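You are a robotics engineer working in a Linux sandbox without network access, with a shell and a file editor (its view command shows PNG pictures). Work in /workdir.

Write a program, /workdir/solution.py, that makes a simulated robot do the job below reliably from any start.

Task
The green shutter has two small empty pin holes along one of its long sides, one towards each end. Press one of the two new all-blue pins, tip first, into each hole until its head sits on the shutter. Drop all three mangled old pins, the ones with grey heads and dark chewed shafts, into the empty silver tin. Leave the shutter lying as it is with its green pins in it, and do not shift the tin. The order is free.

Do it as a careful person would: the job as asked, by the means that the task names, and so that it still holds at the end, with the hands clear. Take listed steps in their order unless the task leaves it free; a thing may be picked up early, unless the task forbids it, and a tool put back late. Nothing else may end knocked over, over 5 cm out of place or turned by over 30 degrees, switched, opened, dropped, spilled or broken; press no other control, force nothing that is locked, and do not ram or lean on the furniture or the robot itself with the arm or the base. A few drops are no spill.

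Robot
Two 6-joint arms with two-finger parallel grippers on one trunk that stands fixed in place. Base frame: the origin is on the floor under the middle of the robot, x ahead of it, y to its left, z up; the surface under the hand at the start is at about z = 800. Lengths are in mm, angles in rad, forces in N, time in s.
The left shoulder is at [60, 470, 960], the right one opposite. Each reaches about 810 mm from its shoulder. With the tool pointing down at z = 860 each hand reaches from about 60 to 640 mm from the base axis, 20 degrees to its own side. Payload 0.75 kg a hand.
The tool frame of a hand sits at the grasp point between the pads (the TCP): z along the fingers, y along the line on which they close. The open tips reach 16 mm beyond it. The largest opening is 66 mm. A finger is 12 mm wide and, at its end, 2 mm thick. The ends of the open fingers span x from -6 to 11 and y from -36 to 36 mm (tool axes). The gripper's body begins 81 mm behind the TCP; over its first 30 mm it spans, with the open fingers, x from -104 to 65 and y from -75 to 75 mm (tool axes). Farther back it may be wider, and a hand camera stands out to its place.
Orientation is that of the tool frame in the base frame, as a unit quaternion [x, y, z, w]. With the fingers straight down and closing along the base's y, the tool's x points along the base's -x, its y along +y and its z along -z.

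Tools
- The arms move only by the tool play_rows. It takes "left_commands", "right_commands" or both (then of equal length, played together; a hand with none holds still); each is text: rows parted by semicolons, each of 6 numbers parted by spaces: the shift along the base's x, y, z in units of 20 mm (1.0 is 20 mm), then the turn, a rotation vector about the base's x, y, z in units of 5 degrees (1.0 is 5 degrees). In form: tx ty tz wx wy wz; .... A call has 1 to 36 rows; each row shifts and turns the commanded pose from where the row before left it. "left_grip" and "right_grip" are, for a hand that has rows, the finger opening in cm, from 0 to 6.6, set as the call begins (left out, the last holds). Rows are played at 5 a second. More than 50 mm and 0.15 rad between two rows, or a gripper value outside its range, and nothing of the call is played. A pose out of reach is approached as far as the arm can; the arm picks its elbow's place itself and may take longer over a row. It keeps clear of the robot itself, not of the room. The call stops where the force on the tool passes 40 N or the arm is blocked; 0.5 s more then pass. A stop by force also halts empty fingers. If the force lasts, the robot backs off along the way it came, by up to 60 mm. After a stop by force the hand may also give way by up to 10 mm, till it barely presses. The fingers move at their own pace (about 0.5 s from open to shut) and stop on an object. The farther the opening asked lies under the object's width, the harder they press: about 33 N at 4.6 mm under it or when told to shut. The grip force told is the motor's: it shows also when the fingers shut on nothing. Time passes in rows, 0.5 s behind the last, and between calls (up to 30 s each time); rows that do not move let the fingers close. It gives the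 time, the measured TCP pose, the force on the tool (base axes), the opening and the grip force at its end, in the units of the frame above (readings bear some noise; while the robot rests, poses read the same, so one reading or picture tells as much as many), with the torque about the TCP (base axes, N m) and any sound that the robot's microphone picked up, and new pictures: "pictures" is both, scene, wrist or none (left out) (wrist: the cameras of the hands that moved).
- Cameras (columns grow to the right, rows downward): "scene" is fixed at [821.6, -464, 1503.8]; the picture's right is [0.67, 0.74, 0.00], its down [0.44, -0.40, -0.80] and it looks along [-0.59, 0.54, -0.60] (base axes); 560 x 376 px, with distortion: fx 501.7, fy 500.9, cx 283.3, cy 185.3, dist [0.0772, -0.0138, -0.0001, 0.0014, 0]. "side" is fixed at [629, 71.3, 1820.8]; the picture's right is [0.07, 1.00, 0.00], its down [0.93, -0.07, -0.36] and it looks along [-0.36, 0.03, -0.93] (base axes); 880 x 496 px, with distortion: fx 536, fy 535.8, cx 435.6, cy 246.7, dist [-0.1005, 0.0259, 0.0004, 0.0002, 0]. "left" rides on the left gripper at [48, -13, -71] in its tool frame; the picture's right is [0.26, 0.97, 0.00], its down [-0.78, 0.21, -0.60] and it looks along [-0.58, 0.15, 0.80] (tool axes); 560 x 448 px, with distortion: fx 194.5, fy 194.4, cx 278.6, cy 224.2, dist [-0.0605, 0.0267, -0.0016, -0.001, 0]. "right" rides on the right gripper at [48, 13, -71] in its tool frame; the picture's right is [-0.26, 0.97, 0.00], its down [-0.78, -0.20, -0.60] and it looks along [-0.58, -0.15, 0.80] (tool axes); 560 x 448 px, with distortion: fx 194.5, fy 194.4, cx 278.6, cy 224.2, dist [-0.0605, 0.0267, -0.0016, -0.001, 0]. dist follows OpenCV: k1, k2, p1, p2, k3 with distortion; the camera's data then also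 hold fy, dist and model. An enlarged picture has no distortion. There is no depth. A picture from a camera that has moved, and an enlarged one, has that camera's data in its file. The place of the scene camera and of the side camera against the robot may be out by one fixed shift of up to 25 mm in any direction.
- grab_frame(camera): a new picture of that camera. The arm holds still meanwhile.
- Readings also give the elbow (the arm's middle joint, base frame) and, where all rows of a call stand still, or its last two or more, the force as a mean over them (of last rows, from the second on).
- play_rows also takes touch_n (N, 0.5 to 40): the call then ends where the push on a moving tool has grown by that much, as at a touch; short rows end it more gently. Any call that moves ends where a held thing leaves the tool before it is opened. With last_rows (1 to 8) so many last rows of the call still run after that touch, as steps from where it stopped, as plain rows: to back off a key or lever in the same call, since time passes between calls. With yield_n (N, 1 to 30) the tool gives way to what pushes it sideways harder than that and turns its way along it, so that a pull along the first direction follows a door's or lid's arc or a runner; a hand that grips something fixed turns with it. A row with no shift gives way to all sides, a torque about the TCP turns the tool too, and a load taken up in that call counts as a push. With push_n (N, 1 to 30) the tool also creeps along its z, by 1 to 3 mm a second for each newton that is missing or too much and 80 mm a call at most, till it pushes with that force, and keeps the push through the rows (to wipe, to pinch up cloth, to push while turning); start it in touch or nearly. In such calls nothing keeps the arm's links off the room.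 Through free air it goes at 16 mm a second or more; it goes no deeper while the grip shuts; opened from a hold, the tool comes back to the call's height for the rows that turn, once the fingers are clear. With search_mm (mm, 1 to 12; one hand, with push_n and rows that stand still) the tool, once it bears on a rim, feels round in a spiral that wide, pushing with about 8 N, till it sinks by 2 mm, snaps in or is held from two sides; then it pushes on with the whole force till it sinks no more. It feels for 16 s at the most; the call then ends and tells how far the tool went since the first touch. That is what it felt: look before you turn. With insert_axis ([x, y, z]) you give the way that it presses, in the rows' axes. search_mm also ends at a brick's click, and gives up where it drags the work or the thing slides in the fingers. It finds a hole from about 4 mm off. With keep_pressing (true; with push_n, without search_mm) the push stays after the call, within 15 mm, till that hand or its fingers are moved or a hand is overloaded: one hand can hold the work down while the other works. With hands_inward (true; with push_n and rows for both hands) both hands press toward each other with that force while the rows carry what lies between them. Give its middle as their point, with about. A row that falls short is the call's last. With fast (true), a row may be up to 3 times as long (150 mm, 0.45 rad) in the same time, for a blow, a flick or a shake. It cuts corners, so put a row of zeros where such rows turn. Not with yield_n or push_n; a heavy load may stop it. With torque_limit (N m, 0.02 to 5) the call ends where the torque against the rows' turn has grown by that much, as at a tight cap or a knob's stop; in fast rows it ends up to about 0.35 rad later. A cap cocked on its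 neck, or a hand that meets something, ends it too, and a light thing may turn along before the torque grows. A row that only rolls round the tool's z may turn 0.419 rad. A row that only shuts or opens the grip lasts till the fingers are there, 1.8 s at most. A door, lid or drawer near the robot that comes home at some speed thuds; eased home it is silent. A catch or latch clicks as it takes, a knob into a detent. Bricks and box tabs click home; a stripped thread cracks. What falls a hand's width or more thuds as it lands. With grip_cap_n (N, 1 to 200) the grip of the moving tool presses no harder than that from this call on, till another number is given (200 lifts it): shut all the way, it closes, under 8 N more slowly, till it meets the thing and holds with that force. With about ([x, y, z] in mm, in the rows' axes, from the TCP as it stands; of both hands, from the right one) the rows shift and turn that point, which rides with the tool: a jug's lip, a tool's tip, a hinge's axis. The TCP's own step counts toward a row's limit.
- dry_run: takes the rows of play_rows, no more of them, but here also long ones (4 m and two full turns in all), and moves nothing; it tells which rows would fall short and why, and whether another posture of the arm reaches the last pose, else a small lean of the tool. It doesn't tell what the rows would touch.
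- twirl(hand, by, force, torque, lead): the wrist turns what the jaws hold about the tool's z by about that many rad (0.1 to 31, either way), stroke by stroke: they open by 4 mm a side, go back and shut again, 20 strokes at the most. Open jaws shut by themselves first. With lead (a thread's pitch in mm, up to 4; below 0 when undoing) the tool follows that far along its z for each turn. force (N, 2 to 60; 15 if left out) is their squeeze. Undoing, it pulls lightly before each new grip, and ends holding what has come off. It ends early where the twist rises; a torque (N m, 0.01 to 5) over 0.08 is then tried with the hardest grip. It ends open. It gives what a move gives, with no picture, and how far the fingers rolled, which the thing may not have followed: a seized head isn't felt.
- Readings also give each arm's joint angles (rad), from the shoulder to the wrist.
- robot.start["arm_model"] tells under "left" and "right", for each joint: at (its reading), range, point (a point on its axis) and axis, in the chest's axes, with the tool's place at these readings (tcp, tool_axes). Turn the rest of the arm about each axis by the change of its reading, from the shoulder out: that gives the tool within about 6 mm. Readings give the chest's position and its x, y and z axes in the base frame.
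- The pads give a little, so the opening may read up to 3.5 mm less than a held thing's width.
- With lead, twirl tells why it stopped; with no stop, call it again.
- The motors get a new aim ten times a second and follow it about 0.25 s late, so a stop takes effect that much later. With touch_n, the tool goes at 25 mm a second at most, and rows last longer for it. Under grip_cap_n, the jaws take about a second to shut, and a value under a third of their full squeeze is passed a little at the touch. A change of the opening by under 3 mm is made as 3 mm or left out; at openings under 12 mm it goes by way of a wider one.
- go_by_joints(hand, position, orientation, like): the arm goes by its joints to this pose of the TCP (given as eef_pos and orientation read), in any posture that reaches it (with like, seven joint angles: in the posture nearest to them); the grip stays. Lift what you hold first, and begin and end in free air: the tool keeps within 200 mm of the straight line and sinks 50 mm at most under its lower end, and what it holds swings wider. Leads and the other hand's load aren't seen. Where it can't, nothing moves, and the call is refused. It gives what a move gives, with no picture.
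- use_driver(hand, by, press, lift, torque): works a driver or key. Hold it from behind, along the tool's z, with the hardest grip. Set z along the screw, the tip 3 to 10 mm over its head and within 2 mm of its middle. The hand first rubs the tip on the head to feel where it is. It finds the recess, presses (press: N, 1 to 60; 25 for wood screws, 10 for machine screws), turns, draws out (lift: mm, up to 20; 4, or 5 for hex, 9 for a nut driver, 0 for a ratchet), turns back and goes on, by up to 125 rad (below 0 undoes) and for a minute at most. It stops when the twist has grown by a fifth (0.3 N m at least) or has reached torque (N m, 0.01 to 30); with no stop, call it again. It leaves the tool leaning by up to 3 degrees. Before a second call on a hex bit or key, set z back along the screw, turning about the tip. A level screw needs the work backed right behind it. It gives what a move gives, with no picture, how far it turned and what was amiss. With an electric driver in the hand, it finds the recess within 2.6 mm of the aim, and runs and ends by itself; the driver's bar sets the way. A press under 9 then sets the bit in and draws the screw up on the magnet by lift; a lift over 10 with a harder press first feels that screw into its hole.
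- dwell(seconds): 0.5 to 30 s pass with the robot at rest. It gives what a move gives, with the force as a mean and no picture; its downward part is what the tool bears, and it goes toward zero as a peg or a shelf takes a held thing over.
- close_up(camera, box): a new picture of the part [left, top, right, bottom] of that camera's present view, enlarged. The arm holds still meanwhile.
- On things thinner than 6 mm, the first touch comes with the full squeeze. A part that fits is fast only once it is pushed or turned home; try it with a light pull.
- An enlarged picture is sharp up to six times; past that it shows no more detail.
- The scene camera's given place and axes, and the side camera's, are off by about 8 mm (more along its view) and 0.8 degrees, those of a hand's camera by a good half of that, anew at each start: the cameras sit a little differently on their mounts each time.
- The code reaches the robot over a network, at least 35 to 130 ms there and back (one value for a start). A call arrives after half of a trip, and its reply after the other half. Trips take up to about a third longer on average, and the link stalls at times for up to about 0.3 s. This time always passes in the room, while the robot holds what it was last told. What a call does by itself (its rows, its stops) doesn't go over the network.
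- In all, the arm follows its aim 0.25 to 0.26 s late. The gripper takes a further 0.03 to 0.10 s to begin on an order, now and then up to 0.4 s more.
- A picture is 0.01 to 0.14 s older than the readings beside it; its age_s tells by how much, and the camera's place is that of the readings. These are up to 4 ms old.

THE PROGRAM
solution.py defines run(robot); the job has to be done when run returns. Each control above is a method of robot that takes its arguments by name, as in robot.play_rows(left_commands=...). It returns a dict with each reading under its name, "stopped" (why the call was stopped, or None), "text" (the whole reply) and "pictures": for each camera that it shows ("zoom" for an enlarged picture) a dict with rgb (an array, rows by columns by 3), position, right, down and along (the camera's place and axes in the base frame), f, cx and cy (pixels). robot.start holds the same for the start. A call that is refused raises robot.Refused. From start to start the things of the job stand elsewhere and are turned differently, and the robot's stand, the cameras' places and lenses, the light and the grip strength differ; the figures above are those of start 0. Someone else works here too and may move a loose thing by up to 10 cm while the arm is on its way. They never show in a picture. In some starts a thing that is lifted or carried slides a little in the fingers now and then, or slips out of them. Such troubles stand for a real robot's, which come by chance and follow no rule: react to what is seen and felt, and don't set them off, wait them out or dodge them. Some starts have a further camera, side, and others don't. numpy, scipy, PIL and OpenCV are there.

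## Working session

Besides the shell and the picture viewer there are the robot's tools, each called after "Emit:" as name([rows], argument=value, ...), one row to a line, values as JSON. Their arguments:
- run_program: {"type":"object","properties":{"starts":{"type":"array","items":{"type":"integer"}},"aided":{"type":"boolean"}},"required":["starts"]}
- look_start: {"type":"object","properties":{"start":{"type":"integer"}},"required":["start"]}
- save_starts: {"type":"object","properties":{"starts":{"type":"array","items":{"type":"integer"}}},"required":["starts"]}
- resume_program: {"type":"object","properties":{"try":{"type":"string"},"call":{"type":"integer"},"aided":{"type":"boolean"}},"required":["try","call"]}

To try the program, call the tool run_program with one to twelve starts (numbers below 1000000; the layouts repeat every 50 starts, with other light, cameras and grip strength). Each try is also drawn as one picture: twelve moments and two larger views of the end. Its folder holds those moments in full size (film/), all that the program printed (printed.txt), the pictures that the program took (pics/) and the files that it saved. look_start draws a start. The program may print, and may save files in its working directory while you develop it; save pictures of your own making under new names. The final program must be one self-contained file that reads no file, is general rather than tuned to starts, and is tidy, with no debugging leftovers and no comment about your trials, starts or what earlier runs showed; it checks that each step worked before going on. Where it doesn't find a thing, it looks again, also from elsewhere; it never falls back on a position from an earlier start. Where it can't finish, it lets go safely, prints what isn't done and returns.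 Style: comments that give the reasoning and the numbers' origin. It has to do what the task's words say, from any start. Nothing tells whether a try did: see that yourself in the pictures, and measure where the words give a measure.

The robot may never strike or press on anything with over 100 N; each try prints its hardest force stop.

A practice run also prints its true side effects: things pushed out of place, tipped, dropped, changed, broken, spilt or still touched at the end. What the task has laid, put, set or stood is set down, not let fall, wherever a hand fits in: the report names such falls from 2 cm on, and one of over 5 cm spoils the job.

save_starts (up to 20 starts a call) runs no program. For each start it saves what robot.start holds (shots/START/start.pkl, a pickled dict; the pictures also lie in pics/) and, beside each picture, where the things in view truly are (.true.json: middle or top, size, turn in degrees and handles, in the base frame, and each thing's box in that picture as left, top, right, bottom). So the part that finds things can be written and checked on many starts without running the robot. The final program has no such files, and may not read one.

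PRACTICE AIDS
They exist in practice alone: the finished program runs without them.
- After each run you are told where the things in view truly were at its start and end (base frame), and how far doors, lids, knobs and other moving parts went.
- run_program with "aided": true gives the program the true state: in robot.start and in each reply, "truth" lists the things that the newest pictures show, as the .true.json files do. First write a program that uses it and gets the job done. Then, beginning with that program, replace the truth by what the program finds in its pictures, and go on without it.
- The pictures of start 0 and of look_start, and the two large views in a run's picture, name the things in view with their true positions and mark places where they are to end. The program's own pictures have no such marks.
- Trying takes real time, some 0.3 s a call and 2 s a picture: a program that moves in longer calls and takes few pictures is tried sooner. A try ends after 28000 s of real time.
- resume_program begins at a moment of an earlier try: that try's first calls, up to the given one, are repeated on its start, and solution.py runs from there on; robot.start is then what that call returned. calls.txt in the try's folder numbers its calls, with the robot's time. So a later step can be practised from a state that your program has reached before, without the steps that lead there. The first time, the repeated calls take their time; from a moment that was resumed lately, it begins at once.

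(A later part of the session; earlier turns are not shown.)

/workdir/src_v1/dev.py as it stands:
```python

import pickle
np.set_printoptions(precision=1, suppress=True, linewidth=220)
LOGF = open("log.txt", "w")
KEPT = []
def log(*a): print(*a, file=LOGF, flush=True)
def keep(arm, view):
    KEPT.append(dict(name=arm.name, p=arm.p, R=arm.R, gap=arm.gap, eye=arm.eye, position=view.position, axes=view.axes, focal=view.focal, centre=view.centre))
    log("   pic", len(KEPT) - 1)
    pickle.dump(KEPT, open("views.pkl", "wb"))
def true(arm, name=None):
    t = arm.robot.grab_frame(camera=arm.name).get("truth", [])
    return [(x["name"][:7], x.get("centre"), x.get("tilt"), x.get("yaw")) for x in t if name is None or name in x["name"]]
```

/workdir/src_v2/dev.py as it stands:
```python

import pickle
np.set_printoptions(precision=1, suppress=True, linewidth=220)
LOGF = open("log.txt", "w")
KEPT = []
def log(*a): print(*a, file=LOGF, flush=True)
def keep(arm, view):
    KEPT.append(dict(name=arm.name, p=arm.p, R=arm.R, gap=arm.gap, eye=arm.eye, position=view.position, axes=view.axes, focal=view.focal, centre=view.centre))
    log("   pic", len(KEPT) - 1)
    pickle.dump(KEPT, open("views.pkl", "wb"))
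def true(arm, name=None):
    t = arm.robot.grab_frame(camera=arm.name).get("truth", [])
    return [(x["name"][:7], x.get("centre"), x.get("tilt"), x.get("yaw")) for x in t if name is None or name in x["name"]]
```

```bash
cd /workdir && ls && cat mk.sh && wc -l src/*.py && cat src/p1.py
```

```text
__pycache__
an1.py
an2.py
an3.py
an4.py
ed.py
ev.pkl
ev.py
exp.py
kin.py
lib0.py
lib1.py
mk.sh
model0.py
off.py
pics
runs
sheet.py
shots
solution.py
src
src_v1
src_v2
start0
summ.py
t1.py
t2.py
t3.py
t4.py
t5.py
t6.py
t7.py
t8.py
t9.py
truth.py
view
cat src/p1.py src/p2.py src/p3.py src/p4.py src/p5.py src/dev.py ${1:-exp.py} > solution.py; python3 -m py_compile solution.py
   13 src/dev.py
  162 src/p1.py
  303 src/p2.py
  186 src/p3.py
  161 src/p4.py
  554 src/p5.py
 1379 total
"""Drop the three old pins into the tin and press the two new ones into the shutter.

Everything is found with the hand cameras. The arms' readings are off by millimetres and
degrees, so each thing is measured again from close by, in the posture that will work on
it, and by its known size; heights are felt. Lengths are in mm, angles in rad.
"""
from dataclasses import dataclass, replace

import cv2
import numpy as np
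from scipy import ndimage, optimize
from scipy.spatial.transform import Rotation

X, Y, Z = np.eye(3)
DEG = np.pi / 180

# Sizes of the things of the job.
TABLE = 800.0
SHUTTER_TOP = TABLE + 89        # 25 thick, on battens of 64
HOLE_RADIUS = 4.2
HOLE_TO_EDGE = 20.0
TIN_TOP = TABLE + 74
TIN_INNER, TIN_OUTER = 42.0, 53.0   # radii of the rim
PIN_LENGTH = 76.0
PIN_RADIUS, HEAD_RADIUS, HEAD_HEIGHT = 3.8, 9.0, 4.5
PIN_SLOPE = 4 * DEG             # a lying pin rests on its head's rim and on its tip

# The hand, in tool axes.
FINGERTIP = np.array([0, 0, 16.0])
PAD = np.array([0, 0, 11.5])    # where a pin that was taken off a flat top crosses the pads


class Setback(Exception):
    """A step did not work; the hand is free to try again."""


# ---------------------------------------------------------------- geometry

def unit(v):
    return np.asarray(v, float) / np.linalg.norm(v)


def level(v):
    """The horizontal part of a vector."""
    return np.asarray(v, float) * [1, 1, 0]


def compass(angle):
    return np.array([np.cos(angle), np.sin(angle), 0])


def bearing(v):
    return np.arctan2(v[1], v[0])


def turn(vector):
    return cv2.Rodrigues(np.asarray(vector, float))[0]


def rotvec(matrix):
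    return Rotation.from_matrix(matrix).as_rotvec()


def leaning(side, lean):
    """Tool axes with the camera towards `side` and the fingers swung that way by `lean`."""
    x = np.cos(lean) * side + np.sin(lean) * Z
    z = np.sin(lean) * side - np.cos(lean) * Z
    return np.column_stack([x, np.cross(z, x), z])


class Chain:
    """Kinematics of one arm: a turning shoulder, two pitch joints and a ball wrist."""

    def __init__(self, model, chest, chest_axes):
        self.used = [j for j, (low, high) in enumerate(model["range"]) if high > low]
        self.at = np.array(model["at"])[self.used]
        self.limits = np.array(model["range"])[self.used]
        self.points = np.array(model["point"])[self.used] @ chest_axes + chest
        self.axes = np.array([unit(model["axis"][j]) for j in self.used]) @ chest_axes
        self.tcp = np.array(model["tcp"]) @ chest_axes + chest
        self.tool = turn(rotvec((np.array(model["tool_axes"]) @ chest_axes).T))
        self.shoulder = self.points[1]

    def forward(self, q):
        """Position, axes and Jacobian of the tool."""
        R, t, joints = np.eye(3), np.zeros(3), []
        for axis, point, angle in zip(self.axes, self.points, q - self.at):
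            axis, point = R @ axis, R @ point + t
            step = turn(axis * angle)
            R, t = step @ R, step @ (t - point) + point
            joints.append((axis, point))
        p = R @ self.tcp + t
        axes, points = np.transpose(joints, (1, 0, 2))
        return p, R @ self.tool, np.hstack([np.cross(axes, p - points), axes]).T

    def inverse(self, p, R, spare=0.0):
        """Joint angles, elbow up, that stay `spare` clear of limits and of the straight wrist;
        None if there are none. The elbow keeps three times as far from straight: at a bend of
        0.4 rad the joints' friction alone reads nearly as the 40 N that stop a move."""
        s, e, w = self.points[[1, 2, 4]]
        a = self.axes
        goal = p + R @ self.tool.T @ (w - self.tcp) - s
        upper, fore = np.linalg.norm(e - s), np.linalg.norm(w - e)
        bend, bend_at = [(v @ v - upper ** 2 - fore ** 2) / (2 * upper * fore) for v in (goal, w - s)]
        if not -1 < bend < np.cos(0.1 + 3 * spare):
            return None
        d = np.zeros(6)
        d[0] = a[0, 2] * (bearing(goal) - bearing(w - s))
        d[2] = np.arccos(bend) - np.arccos(bend_at)
        d[1] = np.arcsin(unit(e - s + turn(a[2] * d[2]) @ (w - e))[2]) - np.arcsin(unit(goal)[2])
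        rest = (turn(a[0] * d[0]) @ turn(a[1] * d[1]) @ turn(a[2] * d[2])).T @ R @ self.tool.T
        d[4] = np.arccos(np.clip(a[3] @ rest @ a[5], -1, 1)) - self.at[4]
        before, after = np.cross(a[3], turn(a[4] * d[4]) @ a[5]), np.cross(a[3], rest @ a[5])
        d[3] = np.arctan2(np.cross(before, after) @ a[3], before @ after)
        d[5] = rotvec((turn(a[3] * d[3]) @ turn(a[4] * d[4])).T @ rest) @ a[5]
        q = (self.at + d + np.pi) % (2 * np.pi) - np.pi
        inside = np.all((q > self.limits[:, 0] + spare / 2) & (q < self.limits[:, 1] - spare / 2))
        return q if inside and q[4] > 0.1 + spare else None


class View:
    """A picture of a hand's camera, with the place of the camera and of the fingers."""

    def __init__(self, picture, arm):
        self.rgb = picture["rgb"].astype(np.float32)
        self.position, self.axes = arm.point(arm.eye), arm.eye_axes @ arm.R.T
        self.p, self.R, self.gap = arm.p, arm.R, arm.gap
        self.focal = np.array([picture["f"], picture.get("fy", picture["f"])])
        self.centre = np.array([picture["cx"], picture["cy"]])

    def pixel(self, points):
        d = (np.asarray(points) - self.position) @ self.axes.T
        return d[..., :2] / np.maximum(d[..., 2:], 1e-3) * self.focal + self.centre

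    def rays(self, pixels):
        d = ((np.asarray(pixels) - self.centre) / self.focal) @ self.axes[:2] + self.axes[2]
        return d / np.linalg.norm(d, axis=-1, keepdims=True)

    def onto(self, points, origin, normal=Z):
        """Where the lines of sight to these points meet a plane."""
        d = np.asarray(points) - self.position
        return self.position + d * ((origin - self.position) @ normal / (d @ normal))[..., None]

    def hidden(self, points):
        """Which points the gripper may cover: all that lie behind the fingertips' upper corners,
        but for the slot between the fingers."""
        at = (self.onto(points, self.p + self.R @ FINGERTIP, self.R[:, 2]) - self.p) @ self.R
        aside = np.abs(at[..., 1]) - self.gap / 2
        ahead = (np.asarray(points) - self.position) @ self.R[:, 2] > 0
        return ~ahead | (at[..., 0] < -25) | ((aside > -2.5) & (at[..., 0] < 8.5))

    def sample(self, points, blur=0.7):
        """Colours at a grid of points, and which of the points are in the picture."""
        uv = self.pixel(points).astype(np.float32)
        smooth = cv2.GaussianBlur(self.rgb, (0, 0), blur)
        colours = cv2.remap(smooth, uv, None, cv2.INTER_LINEAR, borderMode=cv2.BORDER_REPLICATE)
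        return colours, np.all((uv >= 0) & (uv <= np.array(self.rgb.shape[1::-1]) - 1), axis=-1)


def grid(origin, first, second, along_first, along_second):
    return origin + along_first[:, None, None] * first + along_second[None, :, None] * second
```

```bash
cd /workdir && cat src/p2.py
```

```text
# ---------------------------------------------------------------- seeing

@dataclass(eq=False)
class Pin:
    """A lying pin: `middle` is on its axis, `way` runs level from head to tip."""
    middle: np.ndarray
    way: np.ndarray
    new: bool
    floor: float        # height of what it lies on
    distance: float     # from the camera that saw it
    tries: int = 0

    def at(self, from_head):
        """The point of the axis that far from the top of the head."""
        return self.middle + (from_head - PIN_LENGTH / 2) * (self.way - np.tan(PIN_SLOPE) * Z)


class Plan:
    """A picture redrawn from straight above for one height, `cell` mm to a pixel."""

    def __init__(self, view, middle, radius, cell=1.0):
        ticks = np.arange(-radius, radius + cell / 2, cell)
        self.view, self.cell = view, cell
        self.points = grid(middle, X, Y, ticks, ticks)
        self.rgb, self.seen = view.sample(self.points)
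        self.seen &= ~view.hidden(self.points)

    def blur(self, image, mm):
        return cv2.GaussianBlur(image.astype(np.float32), (0, 0), mm / self.cell)

    def ground(self, mm):
        """The colours with everything narrower than about half of `mm` taken out."""
        return cv2.medianBlur(self.rgb.astype(np.uint8), int(mm / self.cell) | 1).astype(np.float32) + 1

    def coolness(self):
        """How much of the ground's excess of red over blue each colour lacks: 0.6 and more on a
        pin, under 0.4 in a shadow, on wood and paint alike and whatever the exposure."""
        ground = self.ground(35)
        return 1 - (self.rgb[..., 0] - self.rgb[..., 2]) / np.maximum(ground[..., 0] - ground[..., 2], 1)

    def index(self, points):
        return (np.asarray(points)[..., :2] - self.points[0, 0, :2]) / self.cell

    def read(self, image, points):
        """Values of an image of this plan at points in its plane; 0 beyond it."""
        return ndimage.map_coordinates(image, np.moveaxis(self.index(points), -1, 0), order=1)


BLUE = 0.85     # parts a new pin from the shutter


def blueness(rgb):
    """Blue over green: about 1.1 on a new pin, 0.7 on an old one and 0.6 on the shutter's paint."""
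    return rgb[..., 2] / (rgb[..., 1] + 4)


def olive(rgb):
    """The shutter's paint has nearly as much green as red; wood and floor have far less."""
    return (rgb[..., 1] > 0.72 * rgb[..., 0]) & (rgb[..., 2] < 0.9 * rgb[..., 1])


def find_pins(view, middle, radius, floor, least=0.38):
    """The pins that lie on a flat top: a bar with a wider head, and clear ground all round.
    They score 0.5 to 0.7, seams and corners about 0.3 at most."""
    plan = Plan(view, level(middle) + (floor + HEAD_RADIUS - 1) * Z, radius)
    ground = plan.ground(35)
    cool = np.clip(plan.blur(plan.coolness(), 1.1), 0, 0.7) * plan.seen
    warm = ground[..., 2] < 0.7 * ground[..., 0] - 5
    ground_fits = warm & (olive(ground) if floor > TABLE else ground[..., 2] < 0.7 * ground[..., 1])
    places = plan.points[(cool > 0.4) & ground_fits & (np.indices(cool.shape).sum(axis=0) % 2 == 0)]
    # Probes as (distance from the head's top, offset to the side).
    shaft, head = [(s, 0) for s in range(12, 68, 6)], [(3, -6), (3, 6)]
    clear = [(s, y) for s in (18, 30, 42, 54, 66) for y in (-10, 10)] + [(-11, -5), (-11, 5), (86, 0), (90, 0)]
    probes = np.array(shaft + head + clear) - [PIN_LENGTH / 2, 0]
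    around = np.where(plan.seen, cool, 0.2)
    best, ways = np.zeros(len(places)), np.zeros((len(places), 3))
    for angle in np.arange(0, 360, 4) * DEG:
        way = compass(angle)
        offsets = probes @ [way, np.cross(Z, way)]
        live = np.nonzero(plan.read(cool, places[:, None] + offsets[[0, len(shaft) - 1]]).min(axis=1) > 0.3)[0]
        on = plan.read(cool, places[live, None] + offsets[:-len(clear)])
        off = np.sort(plan.read(around, places[live, None] + offsets[-len(clear):]), axis=1)[:, -4:]
        weakest = np.minimum(on[:, :-2].min(axis=1), on[:, -2:].mean(axis=1))
        score = (weakest + on[:, -2:].min(axis=1) + on.mean(axis=1)) / 3 - off.mean(axis=1)
        better = score > best[live]
        best[live[better]], ways[live[better]] = score[better], way
    pins = []
    while len(best) and best.max() > least:
        k = best.argmax()
        blue = np.percentile(plan.read(blueness(plan.rgb), places[k] + np.arange(-36, 25)[:, None] * ways[k]), 80)
        log("   pin", places[k], round(bearing(ways[k]) / DEG), "score %.2f blue %.2f ground %.2f" % (best[k], blue, plan.read(blueness(ground), places[k:k + 1])[0]))  #D
        # Old pins are grey; gaps in the furniture and shadows on it are brown.
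        if blue > 0.4:
            pins.append(Pin(places[k] - Z, ways[k], blue > 0.97, floor, np.linalg.norm(places[k] - view.position)))
        gaps = places - places[k]
        best[(np.abs(gaps @ ways[k]) < 45) & (np.abs(gaps @ np.cross(Z, ways[k])) < 10)] = 0
    return pins


def fit_pin(view, pin):
    """Fit the pin's outline to a close picture. Its apparent length gives its distance, so
    the result holds relative to the camera whatever the error of the arm's reading."""
    plan = Plan(view, pin.middle, 55, cell=0.4)
    gain = np.where(plan.seen, np.clip(plan.coolness() - 0.42, -0.2, 0.2), 0).astype(np.float32)
    ring = np.linspace(0, 2 * np.pi, 20, endpoint=False)
    # Convex parts as rings (distance from the head's top, radius); the ribs count by their mean width.
    parts = [[(0, 3), (2.5, HEAD_RADIUS), (HEAD_HEIGHT, HEAD_RADIUS)], [(4, 3.2), (69, 3.4), (PIN_LENGTH, 0)]]

    def moved(x):
        scale = 1 + np.clip(x[3], -4, 4) / 60     # the reading's height is good to 10 mm
        middle = view.position + scale * (pin.middle + [x[0], x[1], 0] - view.position)
        return Pin(middle, turn(Z * x[2] / 40) @ pin.way, pin.new, pin.floor, pin.distance * scale)

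    def misfit(x):
        guess = moved(x)
        circle = np.outer(np.cos(ring), Z) + np.outer(np.sin(ring), np.cross(Z, guess.way))
        mask = np.zeros(gain.shape, np.uint8)
        for part in parts:
            points = view.onto(np.vstack([guess.at(s) + r * circle for s, r in part]), pin.middle)
            corners = (plan.index(points)[:, ::-1] * 16).astype(np.int32)
            cv2.fillConvexPoly(mask, cv2.convexHull(corners), 255, cv2.LINE_AA, 4)
        return -np.sum(mask * gain)

    x = np.zeros(4)
    for size in (3, 1.5):
        simplex = x + size * np.vstack([np.zeros(4), np.eye(4)])
        x = optimize.minimize(misfit, x, method="Nelder-Mead",
                              options={"initial_simplex": simplex, "xatol": 0.1, "fatol": 1e3}).x
    return moved(x)


def find_tin(view, middle, radius):
    """Centre of the tin's rim and how clearly it shows: the rim is a band of concentric edges."""
    plan = Plan(view, level(middle) + TIN_TOP * Z, radius)
    d_x, d_y = np.gradient(np.log(plan.blur(plan.rgb, 0.8) + 25), axis=(0, 1))
    # Edge directions as doubled angles, so that light-to-dark and dark-to-light add up.
    edges = ((d_x + 1j * d_y) ** 2).sum(axis=2)
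    edges *= ndimage.binary_erosion(plan.seen, iterations=3) / (np.abs(edges) + 0.003)
    offsets = np.add.outer(np.arange(-58, 59), 1j * np.arange(-58, 59))
    band = (np.abs(offsets) > TIN_INNER - 2) & (np.abs(offsets) < TIN_OUTER + 2)
    kernel = band * np.exp(2j * np.angle(offsets)) / band.sum()
    score = sum(cv2.filter2D(part(edges), -1, part(kernel), borderType=cv2.BORDER_CONSTANT)
                for part in (np.real, np.imag))
    k = np.unravel_index(score.argmax(), score.shape)
    return plan.points[k], score[k]


def fit_circle(view, edge, radius):
    """Centre, normal and misfits (mm) of a nearly level circle from points on the sight lines to
    it: the cone of sight through a circle of known size fixes both its distance and its tilt."""
    def flat(tilt):
        d = (edge - view.position) @ turn([tilt[0], tilt[1], 0])
        return d[:, :2] / -d[:, 2:]

    first = flat([0, 0])
    fit = optimize.least_squares(lambda x: np.linalg.norm(flat(x) - x[2:4], axis=1) / x[4] - 1,
                                 [0, 0, *(first.min(axis=0) + first.max(axis=0)) / 2, np.ptp(first, axis=0).max() / 2],
                                 loss="soft_l1", f_scale=0.01)
    axes = turn([*fit.x[:2], 0])
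    return view.position + axes @ np.r_[fit.x[2:4], -1] * radius / fit.x[4], axes @ Z, np.abs(fit.fun) * radius


def fit_tin(view, centre):
    """Centre and normal of the rim from its outer edge, where bare metal gives way to the orange
    worktop (or its mirror image in the tin's wall). None if too little of it shows."""
    angles, radii = np.arange(0, 360, 4) * DEG, np.arange(TIN_OUTER - 10, TIN_OUTER + 12, 0.25)
    points = centre + np.array([compass(a) for a in angles])[:, None] * radii[:, None]
    rgb, seen = view.sample(points)
    warmth = (rgb[..., 0] - rgb[..., 2]) / (rgb[..., 0] + rgb[..., 2] + 20)
    rise = ndimage.gaussian_filter1d(warmth, 3, axis=1, order=1)
    good = (seen & ~view.hidden(points)).all(axis=1) & (rise.max(axis=1) > 0.012)
    edge = points[np.arange(len(angles)), rise.argmax(axis=1)][good]
    for limit in (2.5, 1.2, 1.2):
        if len(edge) < 30:
            return None
        centre, normal, misfits = fit_circle(view, edge, TIN_OUTER)
        edge = edge[misfits < limit]
    view.edge = edge  #D
    return centre, normal


def find_holes(view, middle, radius):
    """Empty pin holes level with `middle`, the darkest first: spots of their size with plain
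    shutter all round."""
    plan = Plan(view, middle, radius)
    ground = plan.ground(25)
    shade = plan.blur(plan.rgb.sum(axis=2) / ground.sum(axis=2), 1.0)
    spots = plan.points[(shade < 0.6) & (shade == ndimage.minimum_filter(shade, 11)) & olive(ground) & plan.seen]
    circle = np.array([compass(a) for a in np.arange(0, 360, 15) * DEG])
    square = grid(np.zeros(3), X, Y, *[np.arange(-6.0, 7)] * 2).reshape(-1, 3)
    holes = []
    for spot in spots:
        for _ in range(2):
            spot = spot + np.average(square, axis=0, weights=(plan.read(shade, spot + square) < 0.7) + 1e-6)
        inner, outer = plan.read(shade, spot + 2 * circle), plan.read(shade * plan.seen, spot + 8.5 * circle)
        if inner.max() < 0.7 and np.mean(np.abs(outer - 1) < 0.16) > 0.9:
            holes.append((inner.max() + 2 * outer.std(), spot))
            log("   hole", spot, "%.2f %.3f" % (inner.max(), outer.std()))  #D
    return [spot for _, spot in sorted(holes, key=lambda hole: hole[0])]


def fit_hole(view, centre):
    """Centre and normal of a hole from its outline. None if too little of it shows."""
    angles, radii = np.arange(0, 360, 2) * DEG, np.arange(0.5, 1.6, 0.015) * HOLE_RADIUS
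    points = centre + np.array([compass(a) for a in angles])[:, None] * radii[:, None]
    rgb, seen = view.sample(points, blur=1)
    grey = rgb.mean(axis=2)
    rise = np.gradient(grey, axis=1)
    weight = np.maximum(rise - 0.4 * rise.max(axis=1, keepdims=True), 0) + 1e-9
    weight *= np.abs(np.arange(len(radii)) - rise.argmax(axis=1)[:, None]) < 12
    edge = (points * weight[..., None]).sum(axis=1) / weight.sum(axis=1)[:, None]
    good = seen.all(axis=1) & (grey[:, 0] < 0.7 * grey[:, -1])
    good &= ~ndimage.maximum_filter1d(blueness(rgb).max(axis=1) > BLUE, 15, mode="wrap")
    if good.mean() < 0.7:
        return None
    centre, normal, misfits = fit_circle(view, edge[good], HOLE_RADIUS)
    return (centre, normal) if np.median(misfits) < 0.13 else None


def find_head(view, hole):
    """Centre of the head of a pin that stands in a hole: the largest round blue patch there."""
    plan = Plan(view, hole + 3 * Z, 45, cell=0.25)
    blue = ndimage.binary_fill_holes(ndimage.binary_closing(blueness(plan.rgb) > BLUE, iterations=3)) & plan.seen
    depth = ndimage.distance_transform_edt(blue) * plan.cell
    if depth.max() < 0.7 * HEAD_RADIUS:
        return None
    centre = plan.points[depth > 0.9 * depth.max()].mean(axis=0)
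    return view.position + (centre - view.position) * HEAD_RADIUS / depth.max()


def best_match(image, template):
    """Where in an image the middle of a template fits best, in pixels from the image's middle."""
    scores = cv2.matchTemplate(image.astype(np.float32), template.astype(np.float32), cv2.TM_CCORR)
    return np.unravel_index(scores.argmax(), scores.shape) - (np.array(scores.shape) - 1) / 2


def contrast_template(inside, reach):
    """Weights that give the mean inside a shape less the mean round it."""
    return (inside & reach) / np.sum(inside & reach) - (~inside & reach) / np.sum(~inside & reach)


def find_eye(view):
    """Place of a hand's camera in tool axes, from the sight lines to the two fingertips' corners."""
    cell = 0.2
    ticks, near = np.arange(-85, 86) * cell, np.arange(-30, 31) * cell
    up, out = np.meshgrid(near, near, indexing="ij")
    # Seen from the camera, a finger runs outward and a little down from its tip's inner corner.
    finger = contrast_template((out > 0) & (up < -0.35 * np.maximum(out - 2, 0)), np.hypot(up, out) < 6)
    across, targets = [], []
    for side in (-1, 1):
        corner = FINGERTIP + [6, side * view.gap / 2, 0]
        axes = np.array([view.R[:, 0], side * view.R[:, 1]])
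        green = view.sample(grid(view.p + view.R @ corner, *axes, ticks, ticks))[0][..., 1]
        dark, bright = np.percentile(green, [8, 70])
        shift = best_match(np.clip((bright - green) / (bright - dark), 0.3, 0.7), finger) * cell
        ray = unit(view.p + view.R @ corner + shift @ axes - view.position) @ view.R
        across.append(np.eye(3) - np.outer(ray, ray))
        targets.append(across[-1] @ corner)
    eye, residue = np.linalg.lstsq(np.vstack(across), np.hstack(targets), rcond=None)[:2]
    log("   eye", eye, residue, view.gap)  #D
    return eye if residue[0] < 1 else None


def find_tip(view, expected):
    """The place nearest to `expected` on the sight line to the held new pin's point, both in
    tool axes. None if no pin ends within some 15 mm of there."""
    origin = view.p + view.R @ expected
    sight = unit(origin - view.position)
    aside = unit(np.cross(sight, view.R @ (expected - PAD)))
    ahead = np.cross(aside, sight)
    cell = 0.1
    along, across = np.arange(-220, 201) * cell, np.arange(-140, 141) * cell
    points = grid(origin, ahead, aside, along, across)
    rgb, seen = view.sample(points, blur=1)
    blue = ndimage.binary_opening(blueness(rgb) > BLUE, iterations=2) & seen
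    rows = np.nonzero(blue.sum(axis=1) * cell > 2)[0]
    if len(rows) * cell < 8:
        return None
    end = rows[-1]
    middle = int(np.median(np.nonzero(blue[max(end - 60, 0):end])[1]))
    # The cone mirrors its surroundings, so it shows only as a departure from the smooth ground.
    window = np.s_[max(end - 30, 0):end + 90, max(middle - 60, 0):middle + 61]
    patch = rgb[window]
    if patch.shape[:2] != (120, 121):
        return None
    s, y = (np.indices(patch.shape[:2]) - np.array([30, 60])[:, None, None]) * cell
    terms = np.stack([np.ones_like(s), s, y, s * s, s * y, y * y], axis=-1)
    free = (s + np.abs(y) > 5) & (s > -1)
    ground = free
    for _ in range(3):
        departure = np.linalg.norm(patch - terms @ np.linalg.lstsq(terms[ground], patch[ground], rcond=None)[0], axis=2)
        noise = np.median(departure[free])
        ground = free & (departure < 2 * noise)
    s, y = (np.indices((41, 41)) - 20) * cell
    cone = contrast_template(np.abs(y) < -0.67 * s, np.hypot(s, y) < 2)
    strength = np.percentile(departure[30:45, 50:71], 30)
    # The point lies 1.7 to 3.3 mm beyond the last blue rib, and within 1.4 mm of the ribs' middle.
    row, column = best_match(np.clip(departure, 2 * noise, max(strength, 4 * noise))[27:84, 26:95], cone) + [55, 60]
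    apex = points[window][0, 0] + cell * (row * ahead + column * aside)
    log("   tip blue end %.1f apex %.1f %.1f noise %.1f strength %.1f" % (along[end], row * cell - 3, column * cell - 6, noise, strength))  #D
    return (apex - view.p) @ view.R
```

```bash
cd /workdir && cat src/p3.py src/p4.py
```

```text
# ---------------------------------------------------------------- the arm

def box_points(xs, ys, zs, spacing=25):
    ticks = [np.linspace(low, high, int((high - low) / spacing) + 2) for low, high in (xs, ys, zs)]
    return np.stack(np.meshgrid(*ticks), axis=-1).reshape(-1, 3)


# The hand's outline in tool axes: finger rail, camera, the box opposite it, wrist, and the
# fingers, which widen from their tips, at the opening that takes a pin.
HAND = np.vstack([box_points((-32, 32), (-76, 76), (-105, -74)),
                  box_points((32, 68), (-25, 25), (-92, -66)),
                  box_points((-104, -32), (-28, 28), (-140, -96)),
                  box_points((-42, 42), (-42, 42), (-240, -105), 42),
                  box_points((-28, 28), (-38, 38), (-56, -44)),
                  box_points((-17, 17), (-32, 32), (-32, -30)),
                  box_points((-13, 13), (-26, 26), (-17, -15))])
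# The middle of that part of a hand camera's picture which the fingers leave free.
GAZE = unit([-0.12, 0, 1])


class Arm:
    """One arm with its camera. `p` and `R` are the pose as read, `aim_p` and `aim_R` as commanded."""

    def __init__(self, robot, name):
        start = robot.start
        self.robot, self.name, self.side = robot, name, 1 if name == "left" else -1
        self.chain = Chain(start["arm_model"][name], np.array(start["chest position"]),
                           np.array(start["chest axes"]))
        self.skew = np.eye(3)                               # the true tool axes in the read ones
        self.read(start)
        self.aim_p, self.aim_R = self.p, self.R
        self.lens = start["pictures"][name]
        self.eye = (self.lens["position"] - self.p) @ self.R    # the camera in tool axes
        self.eye_axes = np.array([self.lens[k] for k in ("right", "down", "along")]) @ self.R
        self.pin = self.grasp = None                        # the pin that it holds, and how
        self.sounds = ""
        self.parked = False

    def read(self, reply):
        name = self.name
        self.p = np.array(reply[name + "_eef_pos"], float)
        self.R = Rotation.from_quat(reply[name + "_orientation"]).as_matrix() @ self.skew
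        self.q = np.array(reply[name + "_joint angles"])[self.chain.used]
        self.force = np.array(reply.get(name + "_mean force", reply[name + "_force"]))
        self.gap = reply[name + "_finger_gap"]

    def point(self, in_tool):
        return self.p + np.asarray(in_tool, float) @ self.R.T

    def jacobian(self):
        return self.chain.forward(self.q)[2]

    def play(self, rows, grip=None):
        """Play rows of (shift, rotation vector); a stop resets the command to the pose read."""
        options = {} if grip is None else {self.name + "_grip": grip / 10}
        self.parked = False
        for first in range(0, len(rows), 36):
            part = np.array(rows[first:first + 36])
            units = part / ([20] * 3 + [5 * DEG] * 3)
            options[self.name + "_commands"] = ";".join(" ".join(f"{v:.5f}" for v in row) for row in units)
            try:
                reply = self.robot.play_rows(**options)
            except self.robot.Refused as refusal:
                raise Setback(str(refusal)) from refusal
            self.read(reply)
            self.sounds += str(reply.get("heard") or "")
            for row in part:
                self.aim_p, self.aim_R = self.aim_p + row[:3], turn(row[3:]) @ self.aim_R
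            log(self.name[0], "t%.1f n%d" % (reply["clock"], len(part)), "is", self.p, "lag", self.aim_p - self.p, rotvec(self.aim_R @ self.R.T) / DEG, "F", self.force, "gap", self.gap, (reply["stopped"] or "")[:120], reply.get("heard", ""))  #D
            if reply["stopped"]:
                self.aim_p, self.aim_R = self.p, self.R
                raise Setback(reply["stopped"])

    def step(self, shift, rotation=(0, 0, 0), pace=20, grip=None):
        """A straight move at `pace` mm a row, and a row of rest to come to a stand."""
        count = int(max(np.linalg.norm(shift) / pace, np.linalg.norm(rotation) / 0.1)) + 1
        self.play([np.r_[shift, rotation] / count] * count + [np.zeros(6)], grip)

    def grip(self, opening):
        self.play([np.zeros(6)] * 4, grip=opening)

    def settle(self, p, R, within=2.0, tries=4):
        """Bring the reading to a pose; the command has to lead it by the joints' friction."""
        for _ in range(tries):
            shift, rotation = p - self.p, rotvec(R @ self.R.T)
            if np.linalg.norm(shift) < within and np.linalg.norm(rotation) < 1.5 * DEG:
                return
            self.step(shift, rotation, pace=12)

    def look(self, box):
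        picture = self.robot.close_up(camera=self.name, box=[int(v) for v in box])["pictures"]["zoom"]
        view = View(picture, self)
        keep(self, view)  #D
        return view

    def frame(self, point, radius):
        """The part of the picture that holds a ball round a point; a sixth is as sharp as it gets."""
        rows, columns = self.lens["rgb"].shape[:2]
        wide = View(self.lens, self)
        uv = wide.pixel(point + radius * np.vstack([wide.axes, -wide.axes]))
        half = np.clip(np.max(np.ptp(uv, axis=0) / [columns, rows]) / 2, 1 / 12, 1 / 2) * np.array([columns, rows])
        middle = np.clip((uv.min(axis=0) + uv.max(axis=0)) / 2, half, [columns, rows] - half)
        return np.r_[middle - half, middle + half]

    def look_at(self, point, radius):
        return self.look(self.frame(point, radius))

    def place_to_see(self, point, R, distance):
        """Where the tool, turned as R, has a point in the middle of its free view."""
        return point - R @ (self.eye + distance * GAZE)

    def set_skew(self, skew):
        change = self.skew.T @ skew
        self.skew, self.R, self.aim_R = skew, self.R @ change, self.aim_R @ change
        self.chain.tool = self.chain.tool @ change
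        log("   skew", rotvec(self.skew) / DEG)  #D

    def set_level(self, point, normal):
        """Correct the tool's tilt by a face that is level but was seen with this normal.
        Returns the corrected place of a point seen with it."""
        righting = turn(np.cross(normal, Z))
        self.set_skew(self.skew @ self.R.T @ righting @ self.R)
        return self.p + righting @ (point - self.p)

    def reaches(self, *poses):
        return all(self.chain.inverse(p, R, spare=0.2) is not None for p, R in poses)

    def feel_down(self, point, lowest, row=(0, 0, -1, 0, 0, 0)):
        """Lower a point of the tool in steps of 2 mm till it bears on something (True) or is down
        at `lowest` (False). The arm also stalls in free air while it takes up its friction, but
        then the force reads no higher than while it sinks, which is 5 to 9 N."""
        heights, friction = [np.inf, self.point(point)[2]], 6.5
        while heights[-1] > lowest:
            self.play([np.array(row), np.array(row), np.zeros(6)])
            heights.append(self.point(point)[2])
            sunk, push = heights[-2] - heights[-1], self.force[2] - friction
            if (push > 2 and heights[-3] - heights[-1] < 1) or (push > 5 and sunk < 0.5) or push > 15:
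                return True
            if sunk > 1.5:
                friction = np.clip(self.force[2], friction, 9)
        return False

    def outline(self, p, R):
        ends = PAD + np.outer([-1, 1], self.grasp.axis() * PIN_LENGTH / 2) if self.grasp else PAD
        return p + np.vstack([HAND, FINGERTIP, ends]) @ R.T

    def travel(self, p, R, room, margin=35):
        """Go to a pose through free air, `margin` above all that is known to stand there.

        The tool turns as it would if the joints went evenly from posture to posture, which
        keeps the wrist off its limits. The way is straight in plan where the arm can do that.
        """
        start, goal = self.chain.inverse(self.aim_p, self.aim_R), self.chain.inverse(p, R)
        if goal is None:
            raise Setback("out of reach")
        start = self.q if start is None else start
        shares = np.linspace(0, 1, 25)
        swing = [self.chain.forward(start + s * (goal - start))[:2] for s in shares]
        straight = [(self.aim_p + s * (p - self.aim_p), axes) for s, (_, axes) in zip(shares, swing)]
        for way in (straight, swing):
            need = np.array([max(0, margin - room.clearance(self.outline(*pose))) for pose in way])
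            # Rise before an obstacle and sink only after the last one.
            need = ndimage.maximum_filter1d(need, 3)
            lift = np.minimum(np.maximum.accumulate(need), np.maximum.accumulate(need[::-1])[::-1])
            way = [(place + up * Z, axes) for (place, axes), up in zip(way, lift)]
            postures = [self.chain.inverse(*pose) for pose in way[1:]]
            if all(q is not None for q in postures) and np.abs(np.diff(postures, axis=0)).max() < 1:
                break
        else:
            raise Setback("no way there")
        way = [(self.aim_p, self.aim_R)] + way + [(p, R)]
        places, axes = np.array([pose[0] for pose in way]), [pose[1] for pose in way]
        turns = [rotvec(b @ a.T) for a, b in zip(axes, axes[1:])]
        # At most 30 mm and 0.11 rad a row; the rows are shorter at both ends.
        cost = np.maximum(np.linalg.norm(np.diff(places, axis=0), axis=1) / 20, np.linalg.norm(turns, axis=1) / 0.075)
        marks = np.r_[0, np.cumsum(cost + 1e-6)]
        s = np.linspace(0, 1, int(marks[-1]) + 3)
        at = np.interp((3 * s ** 2 - 2 * s ** 3) * marks[-1], marks, np.arange(len(way)))
        poses = []
        for x in at:
            k = min(int(x), len(turns) - 1)
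            poses.append((places[k] + (x - k) * (places[k + 1] - places[k]), turn((x - k) * turns[k]) @ axes[k]))
        rows = [np.r_[b[0] - a[0], rotvec(b[1] @ a[1].T)] for a, b in zip(poses, poses[1:])]
        self.play(rows + [np.zeros(6)])


# ---------------------------------------------------------------- the room and the choice of moves

TIN_SIGHT = 165                 # the whole rim shows from here, and a pin that slips falls in
OPENING = 32.0                  # clears a pin's head by 7 mm a side
GRASP_FROM_HEAD = 37.0          # nearer the head, the widening fingers would pinch its rim
NEW_PIN_LEANS = (35 * DEG, 31 * DEG)    # more would bring the hand's box down on other pins
OLD_PIN_LEANS = (20 * DEG, 35 * DEG, 10 * DEG, 28 * DEG, 0)
YAWS = np.array([0, 10, -10, 22, -22]) * DEG    # the rail passes the shutter by only 26 mm


class Room:
    """What is known of the worktop."""

    def __init__(self):
        self.holes = {}     # by the name of the arm on their side
        self.tin, self.tin_score = None, 0
        self.pins = []

    def middle(self):
        """y of the shutter's middle."""
        return np.mean([hole[1] for hole in self.holes.values()])

    def edge(self, y):
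        """x of the shutter's near edge."""
        if len(self.holes) < 2:
            return -np.inf
        left, right = self.holes["left"], self.holes["right"]
        return right[0] + (left[0] - right[0]) * (y - right[1]) / (left[1] - right[1]) - HOLE_TO_EDGE

    def clearance(self, points, but=None, margin=10):
        """Least height of points over what stands under them or within `margin` of there."""
        # The battens' ends stand out from under the shutter by 17 mm.
        beyond = points[:, 0] - self.edge(points[:, 1]) + margin
        height = np.select([beyond > 0, beyond > -12], [SHUTTER_TOP, SHUTTER_TOP - 25], TABLE)
        if self.tin is None:
            return (points[:, 2] - np.maximum(height, TIN_TOP)).min()
        radius = np.linalg.norm(level(points - self.tin), axis=1)
        height = np.maximum(height, TIN_TOP * (radius < TIN_OUTER + margin))
        for pin in self.pins:
            if pin is not but:
                near = (np.abs((points - pin.middle) @ pin.way) < PIN_LENGTH / 2 + margin) & (
                    np.abs((points - pin.middle) @ np.cross(Z, pin.way)) < HEAD_RADIUS + margin)
                height = np.maximum(height, near * (pin.floor + 2 * HEAD_RADIUS))
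        return (points[:, 2] - height).min()

    def note_tin(self, centre, score):
        """The clearest sighting counts. A whole rim scores 0.7, half of one 0.35, other things under 0.25."""
        log("   tin", centre, "%.2f" % score)  #D
        if score > max(0.28, self.tin_score) and centre[0] < self.edge(centre[1]):
            self.tin, self.tin_score = centre, score
            self.pins = [pin for pin in self.pins if self.may_lie(pin)]

    def may_lie(self, pin):
        """Whether a pin can be where it was seen, and isn't in the tin."""
        beyond = pin.middle[0] - self.edge(pin.middle[1])
        in_tin = self.tin is not None and np.linalg.norm(level(pin.middle - self.tin)) < TIN_OUTER
        return not in_tin and (beyond > -10 if pin.floor > TABLE else beyond < 40)

    def note_pins(self, pins):
        """Enter sightings; of two of the same pin the one from nearer by counts."""
        for pin in filter(self.may_lie, pins):
            same = [old for old in self.pins if np.linalg.norm(level(old.middle - pin.middle)) < 45]
            if all(pin.distance < old.distance for old in same):
                self.pins = [old for old in self.pins if old not in same] + [pin]


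@dataclass
class Grasp:
    """A hold across a pin's shaft, with the camera towards its tip (sense 1) or its head (-1).
    With a yaw the hand comes down turned, and the closing pads turn the pin square to them."""
    arm: Arm
    sense: int
    lean: float
    yaw: float

    def pose(self, pin):
        R = leaning(self.sense * turn(self.yaw * Z) @ pin.way, self.lean)
        return pin.at(GRASP_FROM_HEAD) - R @ PAD, R

    def squared(self):
        return replace(self, yaw=0)

    def axis(self):
        """The held pin's direction on the camera's side, in tool axes."""
        angle = self.lean + self.sense * PIN_SLOPE
        return np.array([np.cos(angle), 0, np.sin(angle)])

    def possible(self, pin, room):
        p, R = self.pose(pin)
        look = self.arm.place_to_see(pin.middle, R, 200)
        return (self.arm.reaches((p, R), (p + 50 * Z, R), (look, R))
                and min(room.clearance(place + HAND @ R.T, but=pin) for place in (p, look)) > 8)


def plan_drop(grasp, room):
    """The pose that hangs a pin, held so, best into the tin, as (merit, offset from the rim's
    centre, tool axes); None if the arm has none. The tin slides at a touch, so only the pin goes
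    in and the hand stays over the rim. The pin leans by 25 to 41 degrees: more would not pass the
    rim, with less its head would bump the fingertips or it would stay standing."""
    arm, best = grasp.arm, None
    outward = bearing(room.tin - arm.chain.shoulder)
    for swing in np.arange(-90, 91, 15) * DEG:
        for pitch in np.arange(10, 51, 5) * DEG:
            R = leaning(-compass(outward + swing), -pitch)
            steep = -(R @ grasp.axis())[2]
            for height in (18, 24):
                offset = height * Z - R @ PAD
                merit = 60 * min(steep, 0.86) - height - 3 * abs(swing)
                if not 0.75 < steep < 0.91 or (best and merit <= best[0]):
                    break
                if room.clearance(room.tin + offset + HAND @ R.T) > 10:
                    if arm.reaches((room.tin + offset, R), (room.tin + offset + 60 * Z, R),
                                   (arm.place_to_see(room.tin, R, TIN_SIGHT), R)):
                        best = merit, offset, R
                    break
    return best


def holds_on(pin, arms, leans, senses, room):
    """The possible holds on a pin, the best first, each with the least yaw that it needs."""
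    found = []
    for arm in arms:
        reach = np.linalg.norm(level(pin.middle - arm.chain.shoulder))
        for rank, lean in enumerate(leans):
            for sense in senses:
                turned = (Grasp(arm, sense, lean, yaw) for yaw in YAWS)
                grasp = next((grasp for grasp in turned if grasp.possible(pin, room)), None)
                if grasp:
                    found.append((reach + 40 * rank - 10 * sense + 3 * abs(grasp.yaw) / DEG, grasp))
    return [grasp for _, grasp in sorted(found, key=lambda entry: entry[0])]


def grasps_for(pin, arms, room):
    """The holds from which one of these arms can finish with a pin. A new pin's tip has to be
    on the camera's side."""
    if pin.new:
        return holds_on(pin, arms, NEW_PIN_LEANS, (1,), room)
    return [grasp for grasp in holds_on(pin, arms, OLD_PIN_LEANS, (1, -1), room) if plan_drop(grasp, room)]


def free_places(pin, room):
    """Ways to lay a pin along the clear strip before the shutter, the nearest first."""
    places = []
    for y in np.arange(room.holes["right"][1] + 120, room.holes["left"][1] - 120, 20):
        middle = np.array([room.edge(y) - 100, y, TABLE + 7])
        patch = middle + box_points((-20, 20), (-50, 50), (0, 0), 10)
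        if room.clearance(patch, but=pin) > 0 and np.linalg.norm(level(middle - room.tin)) > 120:
            places += [replace(pin, middle=middle, way=way, floor=TABLE, distance=np.inf) for way in (Y, -Y)]
    return sorted(places, key=lambda place: np.linalg.norm(place.middle - pin.middle))


def plan_relay(pin, arms, finishers, room):
    """A hold on an awkward pin and a place to lay it from which it can be finished."""
    holds = holds_on(pin, arms, sorted(OLD_PIN_LEANS), (1, -1), room)
    for place in free_places(pin, room) if holds else []:
        grasp = next((grasp for grasp in holds if grasp.squared().possible(place, room)), None)
        if grasp and grasps_for(place, finishers, room):
            return grasp, place
    return None, None
```

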